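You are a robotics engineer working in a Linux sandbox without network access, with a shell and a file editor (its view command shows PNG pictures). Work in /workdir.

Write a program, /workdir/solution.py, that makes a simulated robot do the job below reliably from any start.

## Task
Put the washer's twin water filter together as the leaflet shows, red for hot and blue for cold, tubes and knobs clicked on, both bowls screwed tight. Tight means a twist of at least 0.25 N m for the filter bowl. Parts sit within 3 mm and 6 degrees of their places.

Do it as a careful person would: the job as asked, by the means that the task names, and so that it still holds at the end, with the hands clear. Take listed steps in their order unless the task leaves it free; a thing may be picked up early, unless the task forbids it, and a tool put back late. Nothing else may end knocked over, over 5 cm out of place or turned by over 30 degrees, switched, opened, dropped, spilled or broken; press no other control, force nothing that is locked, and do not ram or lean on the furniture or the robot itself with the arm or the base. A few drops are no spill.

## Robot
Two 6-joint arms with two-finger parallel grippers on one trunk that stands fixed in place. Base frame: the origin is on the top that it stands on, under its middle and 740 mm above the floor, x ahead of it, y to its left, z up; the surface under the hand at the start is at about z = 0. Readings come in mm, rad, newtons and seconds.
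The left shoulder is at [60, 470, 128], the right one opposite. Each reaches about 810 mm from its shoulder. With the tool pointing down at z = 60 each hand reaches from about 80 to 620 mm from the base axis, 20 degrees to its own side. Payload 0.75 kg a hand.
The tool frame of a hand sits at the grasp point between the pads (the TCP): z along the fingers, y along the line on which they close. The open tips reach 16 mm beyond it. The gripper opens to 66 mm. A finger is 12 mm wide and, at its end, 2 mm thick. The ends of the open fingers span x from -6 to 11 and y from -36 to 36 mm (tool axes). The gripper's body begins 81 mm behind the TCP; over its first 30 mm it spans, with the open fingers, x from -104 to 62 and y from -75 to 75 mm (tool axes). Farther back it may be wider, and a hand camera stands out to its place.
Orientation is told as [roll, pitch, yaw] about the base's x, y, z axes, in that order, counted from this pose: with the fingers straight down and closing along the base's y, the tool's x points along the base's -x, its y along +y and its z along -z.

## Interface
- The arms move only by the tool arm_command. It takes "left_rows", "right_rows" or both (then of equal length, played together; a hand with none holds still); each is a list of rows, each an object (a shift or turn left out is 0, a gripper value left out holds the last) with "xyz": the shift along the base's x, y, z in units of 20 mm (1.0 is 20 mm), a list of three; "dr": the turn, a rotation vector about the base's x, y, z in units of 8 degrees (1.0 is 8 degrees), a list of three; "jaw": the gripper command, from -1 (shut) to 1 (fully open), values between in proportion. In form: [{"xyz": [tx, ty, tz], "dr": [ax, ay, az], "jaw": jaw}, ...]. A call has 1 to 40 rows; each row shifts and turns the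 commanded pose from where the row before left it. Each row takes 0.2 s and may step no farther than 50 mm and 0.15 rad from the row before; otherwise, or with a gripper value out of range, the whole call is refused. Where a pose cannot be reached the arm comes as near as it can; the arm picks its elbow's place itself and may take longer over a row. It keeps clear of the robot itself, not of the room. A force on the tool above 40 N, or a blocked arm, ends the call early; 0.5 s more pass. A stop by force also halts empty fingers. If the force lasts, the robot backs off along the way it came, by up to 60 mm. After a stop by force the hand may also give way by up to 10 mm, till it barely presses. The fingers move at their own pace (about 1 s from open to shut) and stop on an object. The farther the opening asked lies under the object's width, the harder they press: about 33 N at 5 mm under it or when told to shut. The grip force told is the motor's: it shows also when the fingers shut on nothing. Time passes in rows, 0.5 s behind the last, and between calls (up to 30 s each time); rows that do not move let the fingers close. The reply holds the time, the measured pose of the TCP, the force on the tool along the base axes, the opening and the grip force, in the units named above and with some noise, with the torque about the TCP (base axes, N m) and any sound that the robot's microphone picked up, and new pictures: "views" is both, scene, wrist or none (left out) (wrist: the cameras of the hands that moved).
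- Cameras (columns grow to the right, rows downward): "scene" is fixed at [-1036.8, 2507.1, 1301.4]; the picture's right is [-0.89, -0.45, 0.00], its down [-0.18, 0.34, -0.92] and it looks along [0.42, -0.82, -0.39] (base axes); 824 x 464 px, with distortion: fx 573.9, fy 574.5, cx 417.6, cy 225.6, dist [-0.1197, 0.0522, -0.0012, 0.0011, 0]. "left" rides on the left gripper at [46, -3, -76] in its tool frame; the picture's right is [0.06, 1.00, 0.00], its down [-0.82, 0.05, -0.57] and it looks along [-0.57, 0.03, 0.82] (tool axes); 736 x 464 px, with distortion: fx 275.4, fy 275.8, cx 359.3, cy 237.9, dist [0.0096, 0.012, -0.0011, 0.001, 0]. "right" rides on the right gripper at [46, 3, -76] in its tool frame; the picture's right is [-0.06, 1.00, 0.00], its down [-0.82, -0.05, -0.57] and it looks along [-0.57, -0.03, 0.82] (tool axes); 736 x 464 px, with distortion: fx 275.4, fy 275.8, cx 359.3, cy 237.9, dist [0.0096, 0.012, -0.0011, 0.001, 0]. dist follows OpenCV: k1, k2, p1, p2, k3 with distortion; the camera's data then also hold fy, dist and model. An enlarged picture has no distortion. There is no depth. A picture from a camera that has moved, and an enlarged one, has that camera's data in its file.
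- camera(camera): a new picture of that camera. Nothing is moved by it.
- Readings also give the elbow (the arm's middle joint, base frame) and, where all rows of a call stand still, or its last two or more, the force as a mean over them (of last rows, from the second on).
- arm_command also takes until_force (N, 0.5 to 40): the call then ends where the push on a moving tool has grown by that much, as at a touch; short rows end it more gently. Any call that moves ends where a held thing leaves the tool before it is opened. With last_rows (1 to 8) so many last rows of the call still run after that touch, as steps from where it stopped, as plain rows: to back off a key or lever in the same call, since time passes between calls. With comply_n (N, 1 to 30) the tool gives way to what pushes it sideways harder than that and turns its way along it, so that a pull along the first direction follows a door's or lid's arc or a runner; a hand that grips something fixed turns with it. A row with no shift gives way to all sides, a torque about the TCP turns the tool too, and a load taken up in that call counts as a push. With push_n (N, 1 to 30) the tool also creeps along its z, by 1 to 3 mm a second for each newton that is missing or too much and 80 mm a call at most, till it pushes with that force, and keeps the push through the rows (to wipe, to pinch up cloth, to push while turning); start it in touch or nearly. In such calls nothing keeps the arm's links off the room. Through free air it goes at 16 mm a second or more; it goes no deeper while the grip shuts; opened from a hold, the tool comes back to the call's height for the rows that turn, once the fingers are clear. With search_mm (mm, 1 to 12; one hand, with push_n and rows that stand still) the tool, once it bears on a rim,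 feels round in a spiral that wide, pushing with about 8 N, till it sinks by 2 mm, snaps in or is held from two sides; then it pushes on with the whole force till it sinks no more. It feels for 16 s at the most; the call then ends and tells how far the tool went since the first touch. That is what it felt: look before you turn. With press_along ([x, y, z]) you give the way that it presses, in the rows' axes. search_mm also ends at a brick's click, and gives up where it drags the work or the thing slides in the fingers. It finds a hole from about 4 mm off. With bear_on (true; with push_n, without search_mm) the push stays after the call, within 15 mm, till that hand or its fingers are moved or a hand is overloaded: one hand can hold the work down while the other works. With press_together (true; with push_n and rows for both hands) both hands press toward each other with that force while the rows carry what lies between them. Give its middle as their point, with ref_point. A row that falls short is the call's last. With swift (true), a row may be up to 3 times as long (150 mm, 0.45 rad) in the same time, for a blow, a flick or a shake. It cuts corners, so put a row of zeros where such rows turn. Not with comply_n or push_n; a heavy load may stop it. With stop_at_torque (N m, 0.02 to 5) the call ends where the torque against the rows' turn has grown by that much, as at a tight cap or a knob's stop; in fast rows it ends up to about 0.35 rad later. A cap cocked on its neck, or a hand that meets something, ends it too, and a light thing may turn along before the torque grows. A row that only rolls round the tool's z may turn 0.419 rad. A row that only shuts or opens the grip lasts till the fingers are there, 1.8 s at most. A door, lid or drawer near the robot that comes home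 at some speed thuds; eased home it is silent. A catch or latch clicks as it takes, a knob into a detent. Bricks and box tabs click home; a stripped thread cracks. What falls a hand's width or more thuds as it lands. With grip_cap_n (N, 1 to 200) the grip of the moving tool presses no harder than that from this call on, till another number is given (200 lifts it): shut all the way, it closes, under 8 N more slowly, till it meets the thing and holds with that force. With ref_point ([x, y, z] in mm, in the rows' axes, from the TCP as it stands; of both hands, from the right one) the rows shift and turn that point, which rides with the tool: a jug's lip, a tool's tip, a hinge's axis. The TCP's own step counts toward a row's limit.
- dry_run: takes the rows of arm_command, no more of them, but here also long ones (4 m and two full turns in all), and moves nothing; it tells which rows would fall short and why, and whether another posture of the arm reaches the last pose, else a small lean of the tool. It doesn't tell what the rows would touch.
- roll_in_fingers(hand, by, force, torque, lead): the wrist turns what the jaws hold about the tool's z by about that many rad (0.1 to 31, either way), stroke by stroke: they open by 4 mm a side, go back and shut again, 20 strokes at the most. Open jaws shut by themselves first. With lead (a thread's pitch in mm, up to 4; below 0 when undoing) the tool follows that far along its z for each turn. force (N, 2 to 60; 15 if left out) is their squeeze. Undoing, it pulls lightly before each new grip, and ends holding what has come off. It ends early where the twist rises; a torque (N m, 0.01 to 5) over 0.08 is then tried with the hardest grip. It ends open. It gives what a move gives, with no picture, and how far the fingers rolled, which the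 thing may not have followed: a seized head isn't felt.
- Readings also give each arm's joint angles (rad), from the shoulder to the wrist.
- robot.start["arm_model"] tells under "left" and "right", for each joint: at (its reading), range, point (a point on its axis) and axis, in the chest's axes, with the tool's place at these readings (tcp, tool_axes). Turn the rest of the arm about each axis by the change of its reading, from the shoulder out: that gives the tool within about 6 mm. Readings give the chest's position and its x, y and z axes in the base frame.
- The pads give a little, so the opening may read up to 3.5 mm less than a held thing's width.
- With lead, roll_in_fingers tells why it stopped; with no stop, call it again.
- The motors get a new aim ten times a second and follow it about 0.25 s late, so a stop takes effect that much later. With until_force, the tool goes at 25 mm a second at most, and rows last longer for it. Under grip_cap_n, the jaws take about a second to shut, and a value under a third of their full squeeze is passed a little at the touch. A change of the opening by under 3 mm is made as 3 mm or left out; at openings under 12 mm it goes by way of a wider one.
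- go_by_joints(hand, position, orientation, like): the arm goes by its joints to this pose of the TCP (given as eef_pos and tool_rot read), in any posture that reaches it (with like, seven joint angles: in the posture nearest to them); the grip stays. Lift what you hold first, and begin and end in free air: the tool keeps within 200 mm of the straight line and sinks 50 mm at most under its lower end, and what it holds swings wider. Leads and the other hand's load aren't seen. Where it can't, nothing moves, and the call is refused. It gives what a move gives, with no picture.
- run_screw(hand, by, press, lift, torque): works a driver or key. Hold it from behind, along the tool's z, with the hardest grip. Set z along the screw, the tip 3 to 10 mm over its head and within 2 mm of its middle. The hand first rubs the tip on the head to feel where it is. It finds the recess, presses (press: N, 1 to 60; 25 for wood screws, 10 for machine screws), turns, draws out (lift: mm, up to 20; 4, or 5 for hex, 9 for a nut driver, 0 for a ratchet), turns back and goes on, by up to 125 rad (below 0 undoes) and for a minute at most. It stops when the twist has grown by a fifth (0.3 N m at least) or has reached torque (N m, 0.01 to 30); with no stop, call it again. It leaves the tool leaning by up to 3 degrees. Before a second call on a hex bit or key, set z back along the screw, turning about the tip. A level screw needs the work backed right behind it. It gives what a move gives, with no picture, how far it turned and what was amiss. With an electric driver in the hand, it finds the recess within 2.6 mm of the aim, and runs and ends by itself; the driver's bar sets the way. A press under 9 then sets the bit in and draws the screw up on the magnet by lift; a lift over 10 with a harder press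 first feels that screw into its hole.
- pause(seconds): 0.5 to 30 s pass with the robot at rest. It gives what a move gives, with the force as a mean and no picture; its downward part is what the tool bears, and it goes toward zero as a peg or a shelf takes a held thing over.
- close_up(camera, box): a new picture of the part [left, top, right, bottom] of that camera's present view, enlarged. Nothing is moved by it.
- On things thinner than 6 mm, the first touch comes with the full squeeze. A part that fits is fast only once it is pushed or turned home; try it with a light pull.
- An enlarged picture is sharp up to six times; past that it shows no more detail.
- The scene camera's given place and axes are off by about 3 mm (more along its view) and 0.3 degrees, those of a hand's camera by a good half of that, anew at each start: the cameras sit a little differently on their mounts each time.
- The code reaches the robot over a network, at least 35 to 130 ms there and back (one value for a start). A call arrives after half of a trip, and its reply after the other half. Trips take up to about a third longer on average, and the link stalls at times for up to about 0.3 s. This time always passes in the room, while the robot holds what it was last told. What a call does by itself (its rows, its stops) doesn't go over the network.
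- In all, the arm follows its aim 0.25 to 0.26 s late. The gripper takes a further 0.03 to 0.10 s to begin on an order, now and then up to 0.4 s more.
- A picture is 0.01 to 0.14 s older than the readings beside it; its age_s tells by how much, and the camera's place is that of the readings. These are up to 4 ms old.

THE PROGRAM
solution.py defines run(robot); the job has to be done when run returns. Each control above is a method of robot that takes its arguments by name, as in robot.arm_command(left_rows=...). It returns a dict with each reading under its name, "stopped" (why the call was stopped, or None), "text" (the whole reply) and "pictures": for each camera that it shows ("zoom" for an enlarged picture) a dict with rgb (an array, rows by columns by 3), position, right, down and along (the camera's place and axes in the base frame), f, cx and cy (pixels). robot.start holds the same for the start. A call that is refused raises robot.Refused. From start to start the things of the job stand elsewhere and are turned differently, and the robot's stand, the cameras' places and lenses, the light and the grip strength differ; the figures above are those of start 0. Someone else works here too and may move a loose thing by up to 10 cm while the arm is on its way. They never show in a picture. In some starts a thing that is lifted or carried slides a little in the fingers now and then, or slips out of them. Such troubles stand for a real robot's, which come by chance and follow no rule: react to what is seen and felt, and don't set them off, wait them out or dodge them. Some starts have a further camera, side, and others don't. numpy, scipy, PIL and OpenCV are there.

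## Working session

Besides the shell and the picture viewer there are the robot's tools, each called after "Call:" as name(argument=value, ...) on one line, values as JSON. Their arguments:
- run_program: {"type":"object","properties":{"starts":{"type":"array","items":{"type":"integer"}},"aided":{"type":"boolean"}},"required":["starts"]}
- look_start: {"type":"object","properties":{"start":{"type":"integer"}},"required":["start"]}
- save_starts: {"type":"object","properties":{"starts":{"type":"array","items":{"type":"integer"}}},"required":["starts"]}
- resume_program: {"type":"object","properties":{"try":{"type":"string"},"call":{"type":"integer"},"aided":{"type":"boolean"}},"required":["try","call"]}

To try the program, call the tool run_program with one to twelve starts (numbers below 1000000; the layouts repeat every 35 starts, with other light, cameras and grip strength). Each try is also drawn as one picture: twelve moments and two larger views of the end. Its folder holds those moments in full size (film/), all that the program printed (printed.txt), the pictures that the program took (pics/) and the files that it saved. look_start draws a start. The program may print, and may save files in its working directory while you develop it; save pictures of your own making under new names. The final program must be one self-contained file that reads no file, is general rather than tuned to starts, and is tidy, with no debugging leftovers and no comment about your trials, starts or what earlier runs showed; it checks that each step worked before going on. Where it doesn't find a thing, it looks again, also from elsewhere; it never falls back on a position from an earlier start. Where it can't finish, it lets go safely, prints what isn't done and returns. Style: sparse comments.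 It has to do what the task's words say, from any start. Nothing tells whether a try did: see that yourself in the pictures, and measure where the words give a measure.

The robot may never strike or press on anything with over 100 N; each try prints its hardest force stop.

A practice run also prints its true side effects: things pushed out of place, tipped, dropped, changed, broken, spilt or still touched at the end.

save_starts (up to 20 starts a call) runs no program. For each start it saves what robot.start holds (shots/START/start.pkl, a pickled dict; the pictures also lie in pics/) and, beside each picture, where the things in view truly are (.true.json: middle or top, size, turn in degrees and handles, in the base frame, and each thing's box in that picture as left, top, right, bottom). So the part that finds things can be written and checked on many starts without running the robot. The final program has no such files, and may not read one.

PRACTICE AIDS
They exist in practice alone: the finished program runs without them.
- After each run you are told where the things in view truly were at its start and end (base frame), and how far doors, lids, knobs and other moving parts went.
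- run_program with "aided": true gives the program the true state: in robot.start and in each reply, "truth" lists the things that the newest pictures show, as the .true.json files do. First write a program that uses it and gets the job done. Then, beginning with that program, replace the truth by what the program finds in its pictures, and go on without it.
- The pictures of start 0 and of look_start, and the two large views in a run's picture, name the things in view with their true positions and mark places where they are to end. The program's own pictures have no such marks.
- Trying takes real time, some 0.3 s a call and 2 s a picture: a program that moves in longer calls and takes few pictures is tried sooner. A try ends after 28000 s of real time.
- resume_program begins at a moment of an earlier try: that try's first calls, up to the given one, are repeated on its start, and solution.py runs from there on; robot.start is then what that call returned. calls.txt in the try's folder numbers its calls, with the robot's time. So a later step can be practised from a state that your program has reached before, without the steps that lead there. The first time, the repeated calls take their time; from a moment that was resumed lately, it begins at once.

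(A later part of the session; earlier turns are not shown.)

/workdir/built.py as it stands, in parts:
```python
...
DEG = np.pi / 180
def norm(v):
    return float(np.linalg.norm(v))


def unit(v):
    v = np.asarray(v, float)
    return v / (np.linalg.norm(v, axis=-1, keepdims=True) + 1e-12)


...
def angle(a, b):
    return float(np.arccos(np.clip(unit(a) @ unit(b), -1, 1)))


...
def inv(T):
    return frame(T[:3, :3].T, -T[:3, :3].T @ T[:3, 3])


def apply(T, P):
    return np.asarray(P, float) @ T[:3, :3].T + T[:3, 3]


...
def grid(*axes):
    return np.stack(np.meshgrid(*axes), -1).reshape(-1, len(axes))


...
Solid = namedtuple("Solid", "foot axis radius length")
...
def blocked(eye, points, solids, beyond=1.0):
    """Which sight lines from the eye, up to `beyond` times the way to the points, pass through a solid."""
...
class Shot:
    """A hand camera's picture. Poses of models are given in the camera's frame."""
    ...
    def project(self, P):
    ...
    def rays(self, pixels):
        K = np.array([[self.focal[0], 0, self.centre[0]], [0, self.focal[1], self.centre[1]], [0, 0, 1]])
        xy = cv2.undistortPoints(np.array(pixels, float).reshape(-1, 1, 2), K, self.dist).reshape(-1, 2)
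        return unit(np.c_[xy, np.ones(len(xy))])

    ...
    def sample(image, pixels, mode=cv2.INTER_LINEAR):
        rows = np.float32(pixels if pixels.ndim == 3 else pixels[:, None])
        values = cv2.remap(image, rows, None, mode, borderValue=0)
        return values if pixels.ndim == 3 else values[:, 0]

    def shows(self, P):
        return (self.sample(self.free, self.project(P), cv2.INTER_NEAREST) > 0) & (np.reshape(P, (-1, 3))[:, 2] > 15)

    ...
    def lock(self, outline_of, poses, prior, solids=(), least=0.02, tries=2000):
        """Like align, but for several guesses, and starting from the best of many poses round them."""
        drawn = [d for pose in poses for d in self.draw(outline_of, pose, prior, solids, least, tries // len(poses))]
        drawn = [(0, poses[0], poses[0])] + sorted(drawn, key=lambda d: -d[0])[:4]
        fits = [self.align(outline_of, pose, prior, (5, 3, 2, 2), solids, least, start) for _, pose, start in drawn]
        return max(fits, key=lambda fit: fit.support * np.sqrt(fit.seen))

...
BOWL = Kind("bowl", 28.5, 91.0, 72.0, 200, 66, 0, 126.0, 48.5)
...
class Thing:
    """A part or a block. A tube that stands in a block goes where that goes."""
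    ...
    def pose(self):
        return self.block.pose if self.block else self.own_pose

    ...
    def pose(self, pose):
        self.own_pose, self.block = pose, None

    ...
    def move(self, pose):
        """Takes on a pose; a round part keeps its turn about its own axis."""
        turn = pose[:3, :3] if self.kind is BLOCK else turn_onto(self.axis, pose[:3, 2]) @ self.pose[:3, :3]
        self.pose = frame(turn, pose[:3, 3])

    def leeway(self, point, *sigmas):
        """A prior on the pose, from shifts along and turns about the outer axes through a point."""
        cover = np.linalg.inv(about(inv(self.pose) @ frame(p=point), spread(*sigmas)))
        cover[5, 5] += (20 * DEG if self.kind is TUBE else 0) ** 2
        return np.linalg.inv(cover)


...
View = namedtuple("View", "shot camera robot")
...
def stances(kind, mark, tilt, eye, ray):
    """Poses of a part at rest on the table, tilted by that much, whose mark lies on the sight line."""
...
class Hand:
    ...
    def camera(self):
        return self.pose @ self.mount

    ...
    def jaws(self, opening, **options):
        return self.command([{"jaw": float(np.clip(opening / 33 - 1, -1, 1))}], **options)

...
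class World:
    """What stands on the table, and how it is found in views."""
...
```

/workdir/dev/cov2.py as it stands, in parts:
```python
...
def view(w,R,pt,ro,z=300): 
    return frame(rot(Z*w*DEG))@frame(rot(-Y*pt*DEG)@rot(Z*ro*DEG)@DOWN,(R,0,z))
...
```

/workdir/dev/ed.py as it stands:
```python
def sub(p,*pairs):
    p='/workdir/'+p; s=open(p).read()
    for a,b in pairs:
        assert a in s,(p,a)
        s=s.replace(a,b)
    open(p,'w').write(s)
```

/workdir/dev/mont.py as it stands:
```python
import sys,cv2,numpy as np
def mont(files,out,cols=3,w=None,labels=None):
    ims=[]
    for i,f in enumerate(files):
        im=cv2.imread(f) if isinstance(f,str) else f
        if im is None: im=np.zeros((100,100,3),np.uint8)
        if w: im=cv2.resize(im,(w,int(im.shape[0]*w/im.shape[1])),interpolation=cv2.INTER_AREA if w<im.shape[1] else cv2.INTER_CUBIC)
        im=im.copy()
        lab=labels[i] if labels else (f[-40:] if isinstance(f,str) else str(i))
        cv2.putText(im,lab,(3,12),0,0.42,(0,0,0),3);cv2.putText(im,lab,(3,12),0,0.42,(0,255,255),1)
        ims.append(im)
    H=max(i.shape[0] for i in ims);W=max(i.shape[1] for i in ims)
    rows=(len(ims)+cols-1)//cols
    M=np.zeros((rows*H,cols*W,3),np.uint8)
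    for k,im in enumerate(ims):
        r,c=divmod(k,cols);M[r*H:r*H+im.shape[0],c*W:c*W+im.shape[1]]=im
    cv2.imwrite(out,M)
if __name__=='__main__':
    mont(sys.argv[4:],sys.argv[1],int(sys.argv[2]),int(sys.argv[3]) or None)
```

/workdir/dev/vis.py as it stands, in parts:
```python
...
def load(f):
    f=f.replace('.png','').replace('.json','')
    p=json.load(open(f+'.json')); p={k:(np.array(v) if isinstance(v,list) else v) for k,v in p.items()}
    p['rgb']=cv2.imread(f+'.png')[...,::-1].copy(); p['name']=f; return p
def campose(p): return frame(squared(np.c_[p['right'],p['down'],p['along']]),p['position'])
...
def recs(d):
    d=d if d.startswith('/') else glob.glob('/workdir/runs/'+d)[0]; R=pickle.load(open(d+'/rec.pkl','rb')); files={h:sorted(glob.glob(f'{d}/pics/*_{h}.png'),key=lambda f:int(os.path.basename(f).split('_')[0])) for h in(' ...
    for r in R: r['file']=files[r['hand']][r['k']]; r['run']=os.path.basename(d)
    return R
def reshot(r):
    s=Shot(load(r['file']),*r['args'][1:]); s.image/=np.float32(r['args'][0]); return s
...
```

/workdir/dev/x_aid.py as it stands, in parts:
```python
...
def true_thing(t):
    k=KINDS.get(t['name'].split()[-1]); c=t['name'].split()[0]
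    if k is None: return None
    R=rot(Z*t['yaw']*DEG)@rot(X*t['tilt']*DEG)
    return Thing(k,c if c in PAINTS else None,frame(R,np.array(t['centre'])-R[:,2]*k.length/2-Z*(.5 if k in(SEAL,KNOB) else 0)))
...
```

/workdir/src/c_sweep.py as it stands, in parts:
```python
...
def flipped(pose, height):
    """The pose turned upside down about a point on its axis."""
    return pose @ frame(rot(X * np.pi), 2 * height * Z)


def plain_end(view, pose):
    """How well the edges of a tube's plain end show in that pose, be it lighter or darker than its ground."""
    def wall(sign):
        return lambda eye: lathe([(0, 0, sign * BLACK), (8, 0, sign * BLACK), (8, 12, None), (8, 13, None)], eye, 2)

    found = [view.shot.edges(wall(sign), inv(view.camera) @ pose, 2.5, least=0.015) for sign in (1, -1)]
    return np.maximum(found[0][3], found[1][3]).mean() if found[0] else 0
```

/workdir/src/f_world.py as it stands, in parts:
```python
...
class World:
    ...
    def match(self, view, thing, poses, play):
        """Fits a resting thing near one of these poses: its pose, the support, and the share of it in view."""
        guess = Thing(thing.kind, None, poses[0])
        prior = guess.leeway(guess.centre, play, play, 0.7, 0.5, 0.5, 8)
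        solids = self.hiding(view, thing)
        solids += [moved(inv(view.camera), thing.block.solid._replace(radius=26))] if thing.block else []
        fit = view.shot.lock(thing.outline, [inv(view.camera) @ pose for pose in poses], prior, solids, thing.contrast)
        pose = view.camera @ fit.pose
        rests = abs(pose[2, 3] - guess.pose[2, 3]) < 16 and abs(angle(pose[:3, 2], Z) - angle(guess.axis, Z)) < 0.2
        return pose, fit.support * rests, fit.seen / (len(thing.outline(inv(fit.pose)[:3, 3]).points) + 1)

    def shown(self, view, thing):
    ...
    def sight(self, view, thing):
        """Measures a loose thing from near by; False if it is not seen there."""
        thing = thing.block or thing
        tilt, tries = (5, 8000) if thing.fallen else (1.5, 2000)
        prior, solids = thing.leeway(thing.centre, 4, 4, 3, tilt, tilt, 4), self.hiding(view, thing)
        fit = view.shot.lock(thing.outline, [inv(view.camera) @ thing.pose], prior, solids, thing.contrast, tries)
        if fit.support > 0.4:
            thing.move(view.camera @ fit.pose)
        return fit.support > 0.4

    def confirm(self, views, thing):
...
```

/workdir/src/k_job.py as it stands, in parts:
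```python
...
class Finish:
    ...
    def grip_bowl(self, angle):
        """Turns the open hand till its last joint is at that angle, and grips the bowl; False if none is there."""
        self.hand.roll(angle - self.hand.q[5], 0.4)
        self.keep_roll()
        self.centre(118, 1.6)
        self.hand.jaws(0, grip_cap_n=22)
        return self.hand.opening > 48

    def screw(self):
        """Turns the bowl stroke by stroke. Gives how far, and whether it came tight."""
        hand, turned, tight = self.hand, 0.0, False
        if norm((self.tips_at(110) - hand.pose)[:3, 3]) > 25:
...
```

```bash
cd /workdir/dev && ./r <<'E'
from ed import sub
sub('src/c_sweep.py',
('''def plain_end(view, pose):''','''def collar_light(shot, pose, solids):
    """How light the picture is where a bowl in that pose would show its collar, NaN if it would not."""
    a, z = grid(np.arange(36) * 10 * DEG, (4, 10)).T
    outward = np.c_[np.cos(a), np.sin(a), 0 * a]
    points = apply(pose, 26.5 * outward + np.outer(z, Z))
    facing = (outward @ pose[:3, :3].T * points).sum(1) < 0
    shown = facing & shot.shows(points) & ~blocked(np.zeros(3), points, solids)
    return np.median(shot.sample(shot.image, shot.project(points)).mean(1)[shown]) if shown.sum() > 8 else np.nan


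def end_for_end(view, pose, solids):
    """Whether a bowl's dark collar shows at the wrong end for that pose. Its outline fits either way."""
    own, other = (collar_light(view.shot, inv(view.camera) @ T, solids) for T in (pose, flipped(pose, BOWL.length / 2)))
    return own > (1.15 + 0.25 * abs(pose[2, 2])) * other


def plain_end(view, pose):'''))
sub('src/f_world.py',
('''        pose = view.camera @ fit.pose
        rests =''','''        pose = view.camera @ fit.pose
        if thing.kind is BOWL and end_for_end(view, pose, solids):
            return self.match(view, thing, [flipped(pose, BOWL.length / 2)], play) if len(poses) > 1 else (pose, 0, 0)
        rests ='''),
('''        if fit.support > 0.4:
            thing.move(view.camera @ fit.pose)
        return fit.support > 0.4
''','''        seen = fit.support > 0.4 and not (thing.kind is BOWL and end_for_end(view, view.camera @ fit.pose, solids))
        if seen:
            thing.move(view.camera @ fit.pose)
        return seen
'''))
sub('src/k_job.py',
('''        self.hand.jaws(0, grip_cap_n=22)
        return self.hand.opening > 48
''','''        self.hand.jaws(0, grip_cap_n=22)
        gripped = self.hand.opening > 48
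        if not gripped:
            self.hand.jaws(66, grip_cap_n=200)
        return gripped
'''))
E
cd /workdir; cat dev/drops2.py | head -60; ls runs | tr '\n' ' '; cat dev/x_aid.py | head -150
```

```text
from drops import *
import re,fake
_B=fake.bench(1)
def cases2(pats=('039*','04*'),every=False):
    """hunts of real jobs, rebuilt from their traces"""
    out=[]
    for d in sorted(sum((glob.glob('/workdir/runs/'+p) for p in pats),[])):
        T=open(d+'/trace.txt').read().split('\n'); R=None; seen=[]
        cks=sorted(int(f.split('ck')[-1][:-4]) for f in glob.glob(d+'/ck*.pkl'))
        for i,l in enumerate(T):
            m=re.match(r' update #(\d+) ([345]) ',l)
            if not m: continue
            j=max(k for k in range(i) if T[k].startswith(('==','!!','RECOVER',' update')))
            if not every and not T[j].startswith('RECOVER'): continue
            why=[x for x in T[:i] if x.startswith('!!')][-1]
            if not('drop' in why or 'left the tool' in why or 'not in the f' in why): continue
            _,kind,col=[x for x in T[:i] if x.startswith('==')][-1].split()[:3]; call=int(m[1]); R=R or recs(d)
            rs=[r for r in R if r['call']<=call][-int(m[2]):]; st=pickle.load(open(d+'/ck%d.pkl'%min(c for c in cks if c>=call),'rb'))
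            st0=pickle.load(open(d+'/ck%d.pkl'%max(c for c in cks if c<call),'rb')); col=col if kind in('cartridge','knob') else None
            pk=[x for x in T[:i] if x.startswith('PICK')][-1]; p=np.array(re.search(r'\[([^\]]*)\]',pk)[1].split(),float)
            loose=[t for t in st0['loose']]; mine=[k for k,t in enumerate(loose) if t[0]==kind and t[1]==col and norm(t[2][:2,3]-p[:2])<60]
            st0['loose']=[(t[0],t[1],t[2],None if t[3] is None else t[3]-sum(k<t[3] for k in mine[:1])) for k,t in enumerate(loose) if k not in mine[:1]]
            M=rs[-1]['manifold']; others=[apply(t[2],Z*KINDS[kind].length/2) for t in st0['loose'] if t[0]==kind and t[1]==col]+[apply(M@seat_of(KINDS[k],c),Z*KINDS[k].length/2) for k,c in st0['fitted'] if k==kind]
            ts=[t for r in [r for r in R if r['call']>=rs[0]['call']][:12] for t in r['truth'] or [] if t['name'].endswith(kind) and (col or '') in t['name'] and all(norm(o-t['centre'])>20 for o in others)]
            if not ts or ts[0]['centre'][2]<0 or any(norm(np.subtract(ts[0]['centre'],s))<5 for s in seen): continue
            seen.append(ts[0]['centre']); h=_B.hands[rs[0]['hand']=='left']; q=h.arm.solve(frame(DOWN,h.arm.shoulder+[240,0,170]))
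            rob=[(type(x).__name__,tuple(x)) for x in _B.stand+arm_links(h.arm,q)]
            focus=np.mean([flat(apply(r['tool'],[-30,0,230])) for r in rs],0)
            out.append(dict(kind=kind,colour=col,focus=focus,state=st0,calls=[r['call'] for r in rs],recs=rs,robot=[rob]*len(rs),cameras=[r['camera'] for r in rs],M=M,true=ts[0],name=d.split('start')[-1]+':%d'%rs[0]['call']))
    return out
def allcases():
    f='/tmp/cases_%d.pkl'%len(glob.glob('/workdir/runs/*'))
    if not os.path.exists(f): pickle.dump(cases('038*')+cases2(),open(f,'wb'))
    return pickle.load(open(f,'rb'))
if __name__=='__main__':
    for c in allcases(): print(c['name'],c['kind'][:4],len(c['recs']),np.array(c['true']['centre'],int),int(c['true']['tilt']),'d%d'%norm(flat(c['true']['centre']-c['focus'])),end=' | ')
003_start1 004_start6 005_start4 006_start4 007_start1 007_start14 007_start20 007_start3 008_start1 008_start14 008_start20 009_start1 010_start1 011_start1 012_start1 013_start1 014_start1 014_start14 015_start1 015_start14 016_start14 016_start5 017_start14 018_start14 019_start14 020_start14 021_start14 022_start38 022_start45 022_start48 022_start53 022_start55 022_start57 022_start59 022_start62 022_start64 022_start68 023_start36 023_start37 023_start39 023_start40 024_start100 024_start76 024_start83 024_start90 024_start92 024_start93 024_start98 024_start99 025_start83 026_start83 026_start92 026_start99 027_start83 027_start90 027_start92 027_start93 027_start98 027_start99 028_start83 029_start101 029_start102 029_start103 029_start83 029_start90 029_start93 030_start105 030_start111 030_start114 030_start124 030_start127 030_start128 030_start134 030_start135 031_start134 032_start105 032_start114 032_start124 032_start127 032_start128 032_start135 033_start141 033_start142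 033_start143 033_start144 033_start145 033_start147 033_start148 033_start150 033_start151 033_start152 034_start152 034_start156 034_start157 034_start158 034_start159 034_start161 035_start161 036_start161 037_start161 038_start1 038_start14 038_start20 038_start3 038_start37 038_start4 038_start5 038_start6 039_start105 039_start144 039_start161 039_start172 039_start177 039_start186 039_start199 039_start93 040_start201 040_start207 040_start213 040_start219 040_start225 040_start231 040_start237 040_start243 041_start250 041_start256 041_start262 041_start268 041_start274 041_start277 041_start281 041_start289 042_start301 042_start305 042_start307 042_start312 042_start317 042_start323 042_start331 042_start338 043_start340 043_start342 043_start347 043_start350 043_start359 043_start360 043_start364 043_start372 044_start1001 044_start1018 044_start1035 044_start1052 044_start1069 044_start1086 044_start1103 044_start1120 045_start1120 KINDS={'seal':SEAL,'tube':TUBE,'cartridge':CARTRIDGE,'bowl':BOWL,'knob':KNOB,'block':BLOCK}
def true_thing(t):
    k=KINDS.get(t['name'].split()[-1]); c=t['name'].split()[0]
    if k is None: return None
    R=rot(Z*t['yaw']*DEG)@rot(X*t['tilt']*DEG)
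    return Thing(k,c if c in PAINTS else None,frame(R,np.array(t['centre'])-R[:,2]*k.length/2-Z*(.5 if k in(SEAL,KNOB) else 0)))
def all_truth(start):
    T={}
    for f in sorted(__import__('glob').glob(f'/workdir/shots/{start%35}/pics/*.true.json')):
        for t in __import__('json').load(open(f))['things']: T[t['name'],tuple(t['centre'])]=t
    return list(T.values())
def aided_setup(b): pass
import builtins
TR=None
def P(*a):
    if TR: builtins.print(*a,file=TR,flush=True)
def no(h=None): return '#%d'%(len(RB.log)-1)
def extra(r): return [l for l in r['text'].split('\n') if l and not l.startswith(('left','right','chest','clock','truth','stops so'))]
def say(h,tag,r=None):
    r=r or RB.last; n=h.name
    P(tag,no(),'t%.0f'%r['clock'],'F',r[n+'_force'],'Tz',r[n+'_wrist_torque'][2],'w',r[n+'_grip_width'],r[n+'_grasp_force'],extra(r) or '')
def truth_of(name,near):
    ts=[t for t in RB.last.get('truth') or [] if t['name'].endswith(name)]
    return min(ts,key=lambda t:norm(np.array(t['centre'])-near)) if ts else None
def tru(name,near):
    t=truth_of(name,near); return '' if t is None else 'T%s/%d'%(np.array(t['centre'],int),t['tilt'])
def rel(name,near):
    """true centre relative to the true manifold"""
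    t=truth_of(name,near); m=truth_of('manifold',near)
    if t is None or m is None: return ''
    return 'R%s/%d'%(apply(inv(frame(rot(Z*m['yaw']*DEG),flat(m['centre']))),t['centre']).round(1),t['tilt'])
def trace(cls,name,after=None,before=None):
    f=getattr(cls,name); static=isinstance(cls.__dict__.get(name),staticmethod)
    def g(s,*a,**k):
        if before: before(s,*a)
        try: r=f(*a,**k) if static else f(s,*a,**k)
        except Trouble as e:
            if not getattr(e,'told',0): e.told=1; P('!!',name,no(),e); STAT.append('!'+str(e)[:70]+no())
            raise
        except Exception as e:
            if not getattr(e,'told',0): e.told=1; P('!!CRASH',name,no(),__import__('traceback').format_exc()); STAT.append('!CRASH '+str(e)[:70]+no())
            raise
        if after: after(s,r,*a)
        return r
    setattr(cls,name,g)
STAT=[]; FIT={}; LOG=[]; LASTLOOK=['']
def _insp(s,r):
    if r[1]>3: STAT.append('high%.0f'%min(r[1],99))
    k,c=s.step; near=apply(s.bench.manifold,seat_of(k,c)[:3,3]+Z*k.length/2); x=rel(k.name,near)
    P(' inspect',no(),k.name,'%.2f/%d'%(FIT['thing'].support,FIT['thing'].seen),'high %.1f'%r[1],x)
def _mark(t): return lambda s,*a:(P(' '+t,no()),STAT.append('+'+t))
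def _hunt(w,r,views,kind,*a): P(' hunt',no(),kind.name,len(views),[('%.2f'%s,t.centre.round(),int(angle(t.axis,Z)/DEG),tru(kind.name,t.centre)) for s,t in r])
def _upd(w,r,views,held,*a):
    P(' update',no(),len(views),' '.join('%s%s:%.2f'%(l[0][0],l[2][:2],l[4]) for l in LOG if l[0] in('confirm','intube','extra') and l[4]==l[4]),'missing',[k.name for k,c in w.missing(held)]); LOG.clear()
def _roll(h,r,by,*a):
    if by>0: P('  roll',no(),'%.2f q6 %.2f Tz %.2f F'%(by,h.q[5],h.torque[2]),h.force,'z %.1f'%h.pose[2,3],(r['stopped'] or '')[:40],[l for l in extra(r) if 'heard' in l] or '')
def _take(h,r,*a):
    if 'heard' in r['text']: P('  SOUND',no(),[l for l in extra(r) if 'heard' in l])
def install_traces():
    trace(Bench,'sight',lambda b,r,v,th:th in b.loose and P(' sight',no(),th,'%.2f/%d'%(FIT['thing'].support,FIT['thing'].seen),th.centre,tru(th.kind.name,th.centre)))
    trace(Hand,'sight_load',lambda h,r,shot,*a:None if a else P(' load',no(),'%.2f/%d'%(FIT['thing'].support,FIT['thing'].seen),h.load.centre,h.load.axis,'w',h.opening))
    trace(Handling,'foot',lambda s,r,h,seat:P('  foot',no(),r,'l %.2f m %.2f/%d'%(FIT['lock'].support,FIT['m'].support,FIT['m'].seen),apply(inv(s.bench.manifold)@h.pose,h.load.centre).round(1),rel(h.load.kind.name,apply(h.pose,h.load.centre))))
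    trace(Hand,'press',lambda h,r,*a:(say(h,'  press %s z%.1f'%(a[0],h.pose[2,3]),r),a[0]==8 and STAT.append('+search')))
    trace(Hand,'roll',_roll); trace(Hand,'take',_take); trace(Hand,'follow'); trace(Hand,'line'); trace(Bench,'travel')
    trace(World,'confirm',lambda w,r,views,t:LOG.append(('confirm',0,t.kind.name,0,r)))
    trace(World,'update',_upd); trace(World,'hunt',_hunt); trace(Finish,'inspect',_insp); trace(Finish,'check')
    for n in('take_up','push_home','unscrew'): trace(Finish,n,before=_mark(n))
    trace(Handling,'steer',lambda s,r,h,seat,*a:h.load.kind is SEAL and P('  steer',no(),a[0],((h.pose@h.load.pose)[:3,3]-flat(apply(s.bench.manifold,seat[:3,3]))).round(1),'F',h.force))
    trace(Handling,'push_clear',before=_mark('push_clear')); trace(Job,'take_over',before=_mark('take_over')); trace(Job,'fetch'); trace(Handling,'let_go',lambda s,r,h,*a:r.kind is SEAL and (P('  letgo',no(),LASTLOOK[0]),s.bench.look(h),P('  after',LASTLOOK[0])))
    trace(Bench,'look',lambda b,r,h:LASTLOOK.__setitem__(0,rel('seal',h.pose[:3,3])))
    trace(Job,'prepare'); trace(Handling,'lower'); trace(Planner,'carry'); trace(Hand,'command')
    trace(Handling,'pick',before=lambda s,h,th,g:P('PICK',no(),th,h.name,th.centre.round(),'tilt %.0f'%(angle(th.axis,Z)/DEG),'grip %.0f'%(angle(g[:3,2],-Z)/DEG)))
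    trace(Handling,'set_down',before=lambda s,h,p:P('SET',no(),p[:3,3].round(),'%.1f'%p[2,2]))
    trace(Job,'attempt',before=lambda s,k,c:(P('==',k.name,c,no(),'t%.0f'%RB.last['clock']),checkpoint(s.bench),STAT.append(k.name[0])))
    trace(Job,'recover',before=lambda s:P('RECOVER',no()))
RESUME=None
def run(robot):
    global RB,TR
    rb=RB=Log(robot); TR=open('trace.txt','w'); install_traces()
    if RESUME:
        s0=pickle.load(open('/workdir/shots/1/start.pkl','rb')); rb.start=dict(robot.start); rb.start['pictures']=s0['pictures']
        L=pickle.load(open(RESUME.rsplit('/',1)[0]+'/log.pkl','rb'))[0][2]; rb.start.setdefault('arm_model',L['arm_model']); rb.start['chest position']=L['chest position']
    job=Job(rb); b=job.bench
    if RESUME: restore(b,RESUME)
    try: go(job)
    except Trouble as e: print('TROUBLE',e)
    except Exception: P(__import__('traceback').format_exc()); print(__import__('traceback').format_exc()[-400:])
    finally:
        checkpoint(b); rb.save(); pickle.dump(REC,open('rec.pkl','wb')); print('fitted',len(b.fitted),'%dMB'%(__import__('resource').getrusage(0).ru_maxrss/1e3),' '.join(STAT))

REC=[]
def _wrap_shots():
    os_=Hand.shoot
    def shoot(h):
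        s=os_(h); L=RB.log; s.rec=dict(hand=h.name,call=len(L)-1,k=sum(h.name in r['pictures'] for _,_,r in L[bool(RESUME):])-1,args=(h.tone*h.gain,h.mount,h.opening),angles=h.angles,camera=h.camera,tool=h.pose,manifold=h.calibration.manifold(),truth=RB.last.get('truth'),fits=[],load=None if h.load is None else (h.load.kind.name,h.load.colour,h.load.pose)); REC.append(s.rec); return s
    Hand.shoot=shoot
    for name in('lock','align'):
        def mk(f,name=name):
            def g(s,outline_of,pose,prior,*a,**k):
                top=not getattr(s,'busy',0); s.busy=1
                r=f(s,outline_of,pose,prior,*a,**k)
                if top:
                    s.busy=0; th=getattr(outline_of,'__self__',None); FIT['thing' if th else 'm']=FIT[name]=r
                    if hasattr(s,'rec'): s.rec['fits'].append(dict(how=name,what=(th.kind.name,th.colour) if isinstance(th,Thing) else outline_of.__name__,start=pose[0] if name=='lock' else pose,prior=prior,pose=r.pose,support=r.support,seen=r.seen,solids=[tuple(x) for x in (a[0] if name=='lock' and a else a[1] if len(a)>1 else ())]))
                return r
            return g
        setattr(Shot,name,mk(getattr(Shot,name)))
if '__file__' in globals() and __file__.endswith('solution.py'): _wrap_shots()

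def checkpoint(b): open('ck%d.pkl'%(len(RB.log)-1),'wb').write(pickle.dumps(_plain(b)))
def _plain(b):
    th=lambda t:None if t is None else (t.kind.name,t.colour,t.pose,b.loose.index(t.block) if t.block else None)
    return dict(state=b.calibration.state,cover=b.calibration.cover,loose=[th(t) for t in b.loose],fitted=[(k.name,c) for k,c in b.fitted],leaflet=[tuple(x) for x in b.leaflet],
      hands=[dict(tone=h.tone,way=h.way,lead=h.lead,mount=h.mount,load=th(h.load)) for h in b.hands])
def restore(b,f):
    d=pickle.load(open(f,'rb')); th=lambda t:None if t is None else Thing(KINDS[t[0]],t[1],t[2])
    b.calibration.state,b.calibration.cover=d['state'],d['cover']; b.loose=[th(t) for t in d['loose']]; b.fitted=[(KINDS[k],c) for k,c in d['fitted']]; b.leaflet=[Box(*x) for x in d['leaflet']]; b.found_manifold=True
    for t,x in zip(b.loose,d['loose']):
        if x[3] is not None: t.block=b.loose[x[3]]
    for h,x in zip(b.hands,d['hands']): h.tone,h.way,h.lead,h.mount,h.load=x['tone'],x['way'],x['lead'],x['mount'],th(x['load'])
```

```bash
cd /workdir/dev && ./r <<'E'
from vis import *
O=pickle.load(open('/tmp/t32.pkl','rb'))
print(len(O))
bad=[o for o in O if o['a'][1]>(1.15+.25*abs(np.cos(o['tilt']*DEG)))*o['b'][1]]
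for o in bad: print(o['run'],o['call'],'sup %.2f d %d tilt %d true %d held %s ratio %.2f z %d'%(o['sup'],o['dist'],o['tilt'],o['ttilt'],o['held'],o['a'][1]/o['b'][1],o['z']))
E
cd /workdir; ls runs/044_start1103/pics | grep png | sed -n '150,200p' | tr '\n' ' '; cat dev/drops.py | head -50
```

```text
2556
038_start1 230 sup 0.49 d 405 tilt 90 true 90 held False ratio 2.15 z 28
038_start1 232 sup 0.55 d 409 tilt 90 true 90 held False ratio 1.49 z 29
038_start3 178 sup 0.44 d 418 tilt 89 true 90 held False ratio 2.64 z 27
038_start3 197 sup 0.59 d 652 tilt 90 true 90 held False ratio 1.87 z 26
038_start3 214 sup 0.48 d 358 tilt 90 true 90 held False ratio 1.18 z 28
038_start3 216 sup 0.58 d 417 tilt 90 true 90 held False ratio 1.43 z 26
038_start6 223 sup 0.57 d 473 tilt 90 true 90 held False ratio 1.97 z 25
038_start6 243 sup 0.42 d 417 tilt 89 true 90 held False ratio 2.66 z 26
041_start274 158 sup 0.51 d 546 tilt 89 true 90 held False ratio 1.29 z 29
619_right.png 622_left.png 632_left.png 643_right.png 645_right.png 647_right.png 650_right.png 652_right.png 655_left.png 666_left.png 678_right.png 680_right.png 682_right.png 684_right.png 686_right.png 689_left.png 699_left.png 711_right.png 713_right.png 715_right.png 717_right.png 719_right.png 722_left.png 731_left.png 743_right.png 745_right.png 747_right.png 749_right.png 751_right.png 754_left.png 765_left.png 777_right.png 779_right.png 781_right.png 783_right.png 785_right.png 788_left.png 797_left.png 808_right.png 810_right.png 812_right.png 815_right.png 817_right.png 820_left.png 831_left.png 842_right.png 844_right.png 846_right.png 848_right.png 850_right.png 854_left.png from vis import *
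def cases(pat='038*'):
    out=[]
    for d in sorted(glob.glob('/workdir/runs/'+pat)):
        if not os.path.exists(d+'/cases.pkl'): continue
        R={r['call']:r for r in recs(d)}
        for c in pickle.load(open(d+'/cases.pkl','rb')):
            c['recs']=[R[k] for k in c['calls']]; c['name']=d.split('start')[-1]+':%d'%c['calls'][0] if c['calls'] else '?'
            if c.get('true') and c['true']['centre'][2]>0 and c['calls']: out.append(c)
    return out
def views_of(c):
    return [View(reshot(r),cam,[(Solid if n=='Solid' else Box)(*x) for n,x in rob]) for r,cam,rob in zip(c['recs'],c['cameras'],c['robot'])]
def world_of(c):
    w=World(); d=c['state']; w.calibration.place_manifold(c['M']); w.found_manifold=True
    w.loose=[Thing(KINDS[t[0]],t[1],t[2]) for t in d['loose']]; w.fitted=[(KINDS[k],x) for k,x in d['fitted']]; w.leaflet=[Box(*x) for x in d['leaflet']]
    for t,x in zip(w.loose,d['loose']):
        if x[3] is not None: t.block=w.loose[x[3]]
    w.emptied=[t for t in w.loose if t.kind is BLOCK and not any(o.block is t for o in w.loose)]
    return w
def cropat(v,p,half=55,sc=2,items=()):
    u=v.shot.project(apply(inv(v.camera),p))[0]; u=np.clip(u,half,np.array([736,464])-half).astype(int)
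    im=overlay(v.shot,items,sc,False,150); return im[(u[1]-half)*sc:(u[1]+half)*sc,(u[0]-half)*sc:(u[0]+half)*sc]
if __name__=='__main__':
    ims=[];ls=[]
    for c in cases():
        t=c['true']
        if c['kind'] in sys.argv[1:] and not (c['kind']=='seal' and t['centre'][2]<6):
            V=views_of(c)
            for v in (V*3)[:3]: ims.append(cropat(v,np.array(t['centre'],float),50)); ls.append('%s z%d/%d'%(c['name'],t['centre'][2],t['tilt']))
    mont(ims,'/tmp/m.png',9,labels=ls); print(len(ims)//3)
```

```bash
cd /workdir; ls runs/044_start1103/pics | grep png | awk -F_ '$1>=480 && $1<=560' | tr '\n' ' '; echo; sed -n '486,560p' runs/044_start1103/calls.txt | cut -c1-150; cat runs/044_start1103/pics/499_left.json
```

```text
489_left.png 491_left.png 493_left.png 495_left.png 497_left.png 499_left.png 502_left.png 504_left.png 509_left.png 511_left.png 517_left.png 520_left.png 522_left.png 528_left.png 530_left.png 532_left.png 541_left.png 548_left.png 557_left.png 
486 786.9 s arm_command
487 787.7 s arm_command
488 788.4 s arm_command
489 789.2 s arm_command
490 790.0 s arm_command
491 790.8 s arm_command
492 791.5 s arm_command
493 794.2 s arm_command
494 795.8 s arm_command
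495 796.6 s arm_command
496 797.4 s arm_command
497 798.2 s arm_command
498 798.9 s arm_command
499 799.7 s arm_command
500 800.7 s arm_command
501 801.5 s arm_command
502 802.3 s arm_command
503 803.0 s arm_command
504 803.8 s arm_command
505 804.6 s arm_command
506 805.5 s arm_command
507 806.2 s arm_command
508 807.0 s arm_command
509 809.8 s arm_command
510 813.0 s arm_command
511 814.0 s arm_command
512 817.5 s arm_command
513 818.7 s arm_command
514 819.8 s arm_command
515 821.0 s arm_command
516 822.2 s arm_command
517 823.3 s arm_command
518 824.8 s arm_command
519 826.1 s arm_command
520 826.9 s arm_command
521 828.5 s arm_command
522 829.3 s arm_command
523 830.6 s arm_command
524 831.4 s arm_command
525 832.2 s arm_command
526 835.7 s arm_command
527 839.1 s arm_command
528 839.9 s arm_command
529 841.4 s arm_command
530 842.2 s arm_command
531 845.1 s arm_command
532 845.8 s arm_command
533 848.6 s arm_command
534 849.4 s arm_command
535 854.1 s arm_command
536 854.9 s arm_command
537 862.0 s arm_command
538 866.2 s arm_command
539 867.0 s arm_command
540 868.1 s arm_command
541 868.9 s arm_command
542 869.6 s arm_command
543 871.6 s arm_command
544 873.5 s arm_command
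545 874.5 s arm_command
546 875.3 s arm_command
547 876.0 s arm_command
548 876.8 s arm_command
549 879.7 s arm_command
550 881.2 s arm_command
551 882.6 s arm_command
552 884.0 s arm_command
553 885.5 s arm_command
554 886.9 s arm_command
555 887.7 s arm_command
556 888.5 s arm_command
557 891.8 s arm_command
558 894.9 s arm_command
559 895.8 s arm_command
560 897.4 s arm_command
{"position": [198.1, 158.3, 194.8], "right": [0.6906, 0.6641, -0.2867], "down": [0.7119, -0.6941, 0.107], "along": [-0.1279, -0.278, -0.9521], "f": 275.4, "cx": 359.3, "cy": 237.9, "fy": 275.8, "dist": [0.0096, 0.012, -0.0011, 0.001, 0], "model": "radial", "age_s": 0.019}
```

```bash
cd /workdir/dev && ./r <<'E'
from vis import *
d='/workdir/runs/044_start1103/pics/'
ims=[];ls=[]
for n in (499,502,504,509,511,517,520,522):
    ims.append(cv2.resize(cv2.imread(d+'%d_left.png'%n),None,fx=.55,fy=.55)); ls.append(str(n))
mont(ims,'/tmp/m.png',4,labels=ls)
E
```

```text
(no output)
```

View /tmp/m.png

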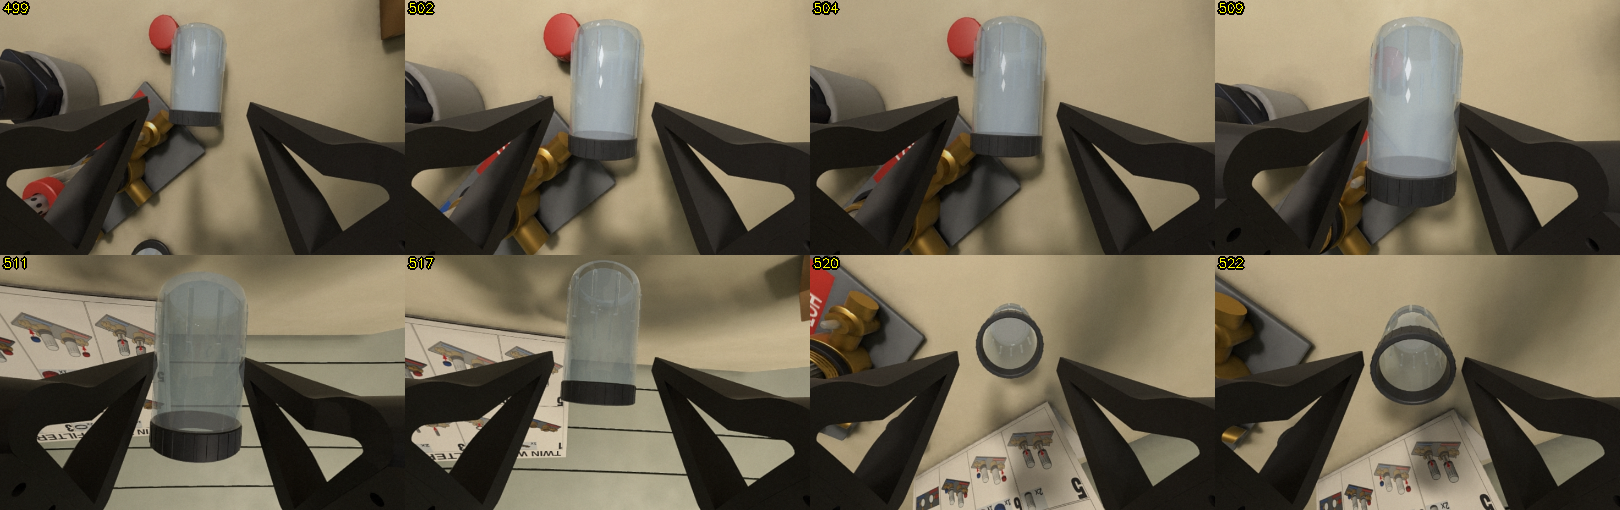

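```bash
cd /workdir/dev && ./r <<'E'
from vis import *
d='/workdir/runs/044_start1103/pics/'
r0=[r for r in recs('043_start340') if r['hand']=='left'][20]; mount=r0['args'][1]
w=World()
for n,px,tilt in ((499,(362,140),90),(502,(366,165),90),(504,(365,160),90),(520,(362,130),0),(522,(360,160),0)):
    p=load(d+'%d_left'%n); s=Shot(p,mount,66); tone=np.median(s.image[20:200,520:640].reshape(-1,3),0); s.image/=np.float32(tone)
    v=View(s,campose(p),[]); ray=v.camera[:3,:3]@s.rays(px)[0]
    res=[]
    for t in ((90,) if tilt else (0,180)):
      for pose in stances(BOWL,45.5,t,v.camera[:3,3],ray):
        th=Thing(BOWL,None,pose,fallen=True)
        fit=s.lock(th.outline,[inv(v.camera)@pose],th.leeway(th.centre,9,9,9,5,5,8),[],.02,6000)
        W=v.camera@fit.pose
        if fit.support>.35: res.append((fit.support,W[:3,2].round(1),apply(W,45.5*Z).round(),collar_light(s,fit.pose,[])/collar_light(s,flipped(fit.pose,45.5),[]),end_for_end(v,W,[])))
    for x in sorted(res,key=lambda x:-x[0])[:5]: print(n,'%.2f'%x[0],x[1],x[2],'%.2f'%x[3],x[4])
E
```

```text
499 0.63 [-0.6  0.8 -0. ] [138. 148.  27.] 0.32 False
499 0.61 [-0.7  0.8  0.1] [138. 150.  32.] 0.32 False
499 0.54 [ 0.7 -0.7  0. ] [138. 148.  30.] 3.08 True
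499 0.53 [-0.6  0.8  0. ] [136. 147.  28.] 0.32 False
499 0.53 [ 0.6 -0.8 -0. ] [128. 159.  18.] 1.08 False
502 0.59 [ 0.7 -0.7  0.1] [132. 154.  16.] 1.16 False
502 0.58 [ 0.7 -0.7  0.1] [132. 153.  16.] 1.16 False
502 0.57 [-0.6  0.8 -0. ] [141. 150.  32.] 0.29 False
502 0.55 [-0.6  0.8  0. ] [140. 150.  32.] 0.28 False
502 0.41 [ 0.8  0.7 -0.1] [130. 130.  31.] 1.14 False
504 0.59 [-0.6  0.8  0. ] [141. 150.  33.] 0.28 False
504 0.54 [-0.7  0.8  0. ] [139. 147.  29.] 0.28 False
504 0.53 [ 0.7 -0.7  0.1] [142. 148.  32.] 3.56 True
504 0.53 [ 0.6 -0.8 -0. ] [128. 155.  12.] 1.03 False
504 0.48 [-0.7  0.7  0. ] [141. 150.  33.] 0.29 False
520 0.80 [-0.  0. -1.] [274. 185.  45.] 0.43 False
520 0.72 [0. 0. 1.] [273. 185.  36.] 1.09 False
522 0.82 [-0.1 -0.  -1. ] [276. 185.  44.] 0.38 False
522 0.64 [-0.   0.1  1. ] [275. 187.  36.] 0.94 False
```

```bash
cd /workdir/dev && ./r <<'E'
from vis import *
O=pickle.load(open('/tmp/t32.pkl','rb'))
def cls(o):
    if o['held']: return 'held'
    if abs(o['tilt']-90)<30: return 'lying near' if o['dist']<260 else 'lying far'
    return 'stand table' if o['z']<70 else 'stand seat'
for c in ('held','lying near','lying far','stand table','stand seat'):
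    A=np.array([(o['a'][1],o['b'][1]) for o in O if cls(o)==c and o['sup']>.5]); A=A[~np.isnan(A).any(1)]
    q=[0,1,5,25,50,75,95,99,100]
    print(c,len(A),'\n own',np.percentile(A[:,0],q),'\n other',np.percentile(A[:,1],q),'\n ratio',np.percentile(A[:,0]/A[:,1],q))
E
```

```text
held 391 
 own [0.13 0.18 0.25 0.42 0.56 0.73 0.94 1.03 1.09] 
 other [0.52 0.57 0.6  0.71 0.8  0.94 1.31 1.46 1.5 ] 
 ratio [0.16 0.19 0.3  0.59 0.68 0.84 1.02 1.11 1.15]
lying near 242 
 own [0.15 0.17 0.24 0.36 0.46 0.68 0.88 0.99 1.08] 
 other [0.63 0.66 0.72 0.85 1.02 1.21 1.46 1.66 1.78] 
 ratio [0.16 0.18 0.24 0.37 0.49 0.59 0.76 0.84 0.89]
lying far 1336 
 own [0.19 0.22 0.25 0.3  0.34 0.4  0.52 0.66 1.07] 
 other [0.39 0.64 0.68 0.77 0.83 0.97 1.23 1.41 1.83] 
 ratio [0.15 0.22 0.25 0.35 0.4  0.46 0.6  0.74 1.97]
stand table 225 
 own [0.09 0.15 0.17 0.49 0.72 0.85 0.98 1.   1.04] 
 other [0.51 0.56 0.6  0.7  0.76 0.86 0.98 1.21 1.54] 
 ratio [0.09 0.17 0.2  0.7  1.   1.1  1.17 1.24 1.29]
stand seat 63 
 own [0.16 0.17 0.18 0.2  0.25 0.32 0.37 0.39 0.4 ] 
 other [0.46 0.5  0.53 0.6  0.73 0.85 1.19 1.43 1.45] 
 ratio [0.14 0.15 0.18 0.3  0.38 0.42 0.47 0.58 0.71]
```

```bash
cd /workdir/dev && cat > t33.py <<'E'
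from vis import *
def band(shot,pose,solids,zs,r=28.7,lim=.3):
    a,z=grid(np.arange(36)*10*DEG,zs).T
    out=np.c_[np.cos(a),np.sin(a),0*a]; P=apply(pose,r*out+np.outer(z,Z))
    m=((out@pose[:3,:3].T*unit(P)).sum(1)<-lim)&shot.shows(P)&~blocked(np.zeros(3),P,solids)
    return np.median(shot.sample(shot.image,shot.project(P)).mean(1)[m]) if m.sum()>8 else np.nan
def feats(s,pose,S): return [band(s,pose,S,(4,10)),band(s,pose,S,(20,26),27.7),band(s,pose,S,(30,45,60),27.7),band(s,pose,S,(81,87),27)]
if __name__=='__main__':
  out=[]; rng=np.random.default_rng(0)
  for d in sorted(glob.glob('/workdir/runs/0[34]*/rec.pkl')):
    d=os.path.dirname(d)
    if not os.path.isdir(d+'/pics') or d.split('/')[-1]<'038' or '045' in d: continue
    try: R=recs(d)
    except Exception as e: continue
    for r in R:
        fs=[f for f in r['fits'] if f['what'][0]=='bowl' and f['how']=='lock' and f['support']>0.5]
        if not fs or not r['truth']: continue
        s=None; done=[]
        for f in sorted(fs,key=lambda f:-f['support']):
            W=r['camera']@f['pose']; c=apply(W,45.5*Z); dist=norm(apply(f['pose'],45.5*Z))
            if any(norm(c-x)<30 for x in done): continue
            done.append(c)
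            ts=[t for t in r['truth'] if t['name']=='filter bowl' and norm(np.array(t['centre'])-c)<25]
            if not ts or (dist>260 and rng.random()>.25): continue
            s=s or reshot(r); S=[Solid(*x) for x in f['solids']]
            th=Thing(BOWL,None,flipped(W,45.5),fallen=True)
            g=s.lock(th.outline,[inv(r['camera'])@th.pose],th.leeway(th.centre,6,6,3,4,4,4),S,.02,3000)
            T=true_thing(ts[0])
            out.append(dict(run=r['run'],call=r['call'],file=r['file'],sup=f['support'],wsup=g.support,dist=dist,tilt=angle(W[:3,2],Z)/DEG,ttilt=ts[0]['tilt'],held=bool(r['load'] and r['load'][0]=='bowl' and norm(f['pose'][:3,3])<190),a=feats(s,f['pose'],S),b=feats(s,g.pose,S),z=c[2],pose=f['pose'],wpose=g.pose))
  pickle.dump(out,open('/tmp/t33.pkl','wb'))
E
time OMP_NUM_THREADS=1 python3 t33.py && ./r <<'E'
from vis import *
O=pickle.load(open('/tmp/t33.pkl','rb'))
def cls(o):
    if o['held']: return 'held'
    if abs(o['tilt']-90)<30: return 'lying near' if o['dist']<260 else 'lying far'
    return 'stand table' if o['z']<70 else 'stand seat'
q=[0,1,5,25,50,75,95,99,100]
for c in ('held','lying near','lying far','stand table','stand seat'):
    L=[o for o in O if cls(o)==c]
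    print('==',c,len(L),'wrong sup',np.percentile([o['wsup'] for o in L],q))
    for k,sel in (('a',L),('b',[o for o in L if o['wsup']>.4])):
        A=np.array([o[k] for o in sel]).reshape(-1,4); ok=~np.isnan(A[:,[0,2]]).any(1); A=A[ok]
        if len(A): print(k,len(sel),ok.sum(),'own',np.percentile(A[:,0],q),'\n    own/next',np.nanpercentile(A[:,0]/A[:,1],q),'\n    own/body',np.percentile(A[:,0]/A[:,2],q))
E
```

```text
== held 416 wrong sup [0.15 0.2  0.29 0.36 0.42 0.48 0.57 0.64 0.71]
a 416 36 own [0.13 0.13 0.16 0.2  0.25 0.35 0.41 0.42 0.42] 
    own/next [0.14 0.14 0.15 0.22 0.31 0.38 0.51 0.56 0.58] 
    own/body [0.12 0.12 0.14 0.22 0.27 0.36 0.47 0.5  0.5 ]
b 247 26 own [0.57 0.57 0.59 0.71 0.83 0.89 1.1  1.2  1.22] 
    own/next [0.38 0.45 0.66 0.81 0.94 1.03 1.07 1.09 1.1 ] 
    own/body [0.38 0.44 0.62 0.85 0.96 1.06 1.15 1.17 1.17]
== lying near 258 wrong sup [0.29 0.31 0.38 0.43 0.47 0.53 0.65 0.72 0.92]
a 258 153 own [0.15 0.16 0.21 0.29 0.34 0.4  0.48 0.53 0.53] 
    own/next [0.12 0.14 0.21 0.27 0.36 0.44 0.57 0.59 0.6 ] 
    own/body [0.12 0.14 0.2  0.27 0.34 0.45 0.52 0.54 0.57]
b 236 198 own [0.31 0.51 0.59 0.74 0.93 1.1  1.42 1.68 1.85] 
    own/next [0.33 0.4  0.56 0.79 0.91 1.01 1.08 1.11 1.31] 
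    own/body [0.33 0.4  0.53 0.79 0.91 0.99 1.11 1.17 1.35]
== lying far 355 wrong sup [0.38 0.4  0.43 0.51 0.57 0.64 0.75 0.84 0.97]
a 355 328 own [0.19 0.21 0.25 0.3  0.35 0.4  0.52 0.61 0.73] 
    own/next [0.16 0.19 0.23 0.36 0.43 0.5  0.7  0.92 1.11] 
    own/body [0.17 0.19 0.23 0.35 0.42 0.48 0.66 0.86 1.06]
b 350 323 own [0.36 0.57 0.65 0.75 0.81 0.9  1.06 1.14 1.35] 
    own/next [0.49 0.59 0.71 0.86 0.99 1.03 1.1  1.17 1.25] 
    own/body [0.5  0.53 0.7  0.86 0.99 1.08 1.15 1.19 1.29]
== stand table 215 wrong sup [0.2  0.25 0.35 0.4  0.45 0.5  0.59 0.69 0.73]
a 215 26 own [0.09 0.09 0.12 0.14 0.16 0.17 0.22 0.24 0.25] 
    own/next [0.09 0.09 0.12 0.23 0.25 0.26 0.37 0.46 0.49] 
    own/body [0.08 0.08 0.11 0.18 0.2  0.22 0.3  0.4  0.42]
b 164 33 own [0.56 0.56 0.57 0.69 0.82 0.93 1.14 1.46 1.6 ] 
    own/next [0.79 0.82 0.91 0.99 1.04 1.08 1.15 1.36 1.45] 
    own/body [0.83 0.84 0.89 0.99 1.06 1.15 1.23 1.57 1.71]
== stand seat 63 wrong sup [0.2  0.25 0.32 0.37 0.42 0.48 0.57 0.62 0.63]
a 63 34 own [0.09 0.09 0.09 0.12 0.17 0.24 0.29 0.31 0.31] 
    own/next [0.12 0.13 0.16 0.28 0.44 0.51 0.56 0.58 0.58] 
    own/body [0.09 0.09 0.11 0.22 0.33 0.39 0.44 0.45 0.45]
b 38 35 own [0.42 0.43 0.47 0.53 0.67 0.77 1.15 1.36 1.45] 
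    own/next [0.99 0.99 1.   1.02 1.05 1.09 1.2  1.3  1.34] 
    own/body [1.02 1.05 1.13 1.19 1.26 1.32 1.42 1.53 1.58]
real	2m59.175s
user	2m49.473s
sys	0m9.883s
```

```bash
cd /workdir/dev && ./r <<'E'
from ed import sub
s=open('/workdir/src/c_sweep.py').read()
i=s.index('def collar_light'); j=s.index('def plain_end')
s=s[:i]+'''def lacks_collar(shot, pose, solids):
    """Whether the picture is light where a bowl in that pose has its dark collar. Its outline also fits end for end."""
    def light(heights):
        a, z = grid(np.arange(36) * 10 * DEG, heights).T
        outward = np.c_[np.cos(a), np.sin(a), 0 * a]
        points = apply(pose, BOWL.radius * outward + np.outer(z, Z))
        facing = (outward @ pose[:3, :3].T * unit(points)).sum(1) < -0.3
        shown = facing & shot.shows(points) & ~blocked(np.zeros(3), points, solids)
        return np.median(shot.sample(shot.image, shot.project(points)).mean(1)[shown]) if shown.sum() > 8 else np.nan

    return light((4, 10)) > 0.6 * np.fmax(light((30, 45, 60)), 0.97)


'''+s[j:]
open('/workdir/src/c_sweep.py','w').write(s)
sub('src/f_world.py',
('if thing.kind is BOWL and end_for_end(view, pose, solids):','if thing.kind is BOWL and lacks_collar(view.shot, fit.pose, solids):'),
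('end_for_end(view, view.camera @ fit.pose, solids))','lacks_collar(view.shot, fit.pose, solids))'))
E
./r <<'E'
from vis import *
d='/workdir/runs/044_start1103/pics/'
r0=[r for r in recs('043_start340') if r['hand']=='left'][20]; mount=r0['args'][1]
w=World()
for n,px,tilt in ((499,(362,140),90),(502,(366,165),90),(504,(365,160),90),(517,(362,140),0),(520,(362,130),0),(522,(360,160),0)):
    p=load(d+'%d_left'%n); s=Shot(p,mount,66); tone=np.median(s.image[20:200,520:640].reshape(-1,3),0) if n!=517 else tone; s.image/=np.float32(tone)
    v=View(s,campose(p),[]); ray=v.camera[:3,:3]@s.rays(px)[0]
    res=[]
    for t in ((90,) if tilt else (0,180)):
      for pose in stances(BOWL,45.5,t,v.camera[:3,3],ray):
        if n==517: pose[:2,3]=274,185
        th=Thing(BOWL,None,pose,fallen=True)
        fit=s.lock(th.outline,[inv(v.camera)@pose],th.leeway(th.centre,9,9,9,5,5,8),[],.02,6000)
        W=v.camera@fit.pose
        if fit.support>.35: res.append((fit.support,W[:3,2].round(1),apply(W,45.5*Z).round(),lacks_collar(s,fit.pose,[])))
    for x in sorted(res,key=lambda x:-x[0])[:5]: print(n,'%.2f'%x[0],x[1],x[2],x[3])
E
```

```text
499 0.63 [-0.6  0.8 -0. ] [138. 148.  27.] False
499 0.61 [-0.7  0.8  0.1] [138. 150.  32.] False
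499 0.54 [ 0.7 -0.7  0. ] [138. 148.  30.] True
499 0.53 [-0.6  0.8  0. ] [136. 147.  28.] False
499 0.53 [ 0.6 -0.8 -0. ] [128. 159.  18.] True
502 0.59 [ 0.7 -0.7  0.1] [132. 154.  16.] True
502 0.58 [ 0.7 -0.7  0.1] [132. 153.  16.] True
502 0.57 [-0.6  0.8 -0. ] [141. 150.  32.] False
502 0.55 [-0.6  0.8  0. ] [140. 150.  32.] False
502 0.41 [ 0.8  0.7 -0.1] [130. 130.  31.] True
504 0.59 [-0.6  0.8  0. ] [141. 150.  33.] False
504 0.54 [-0.7  0.8  0. ] [139. 147.  29.] False
504 0.53 [ 0.7 -0.7  0.1] [142. 148.  32.] True
504 0.53 [ 0.6 -0.8 -0. ] [128. 155.  12.] True
504 0.48 [-0.7  0.7  0. ] [141. 150.  33.] False
517 0.67 [-0.  0. -1.] [286. 200.  44.] False
517 0.47 [ 0. -0.  1.] [289. 202.  30.] False
520 0.80 [-0.  0. -1.] [274. 185.  45.] False
520 0.72 [0. 0. 1.] [273. 185.  36.] False
522 0.82 [-0.1 -0.  -1. ] [276. 185.  44.] False
522 0.64 [-0.   0.1  1. ] [275. 187.  36.] False
```

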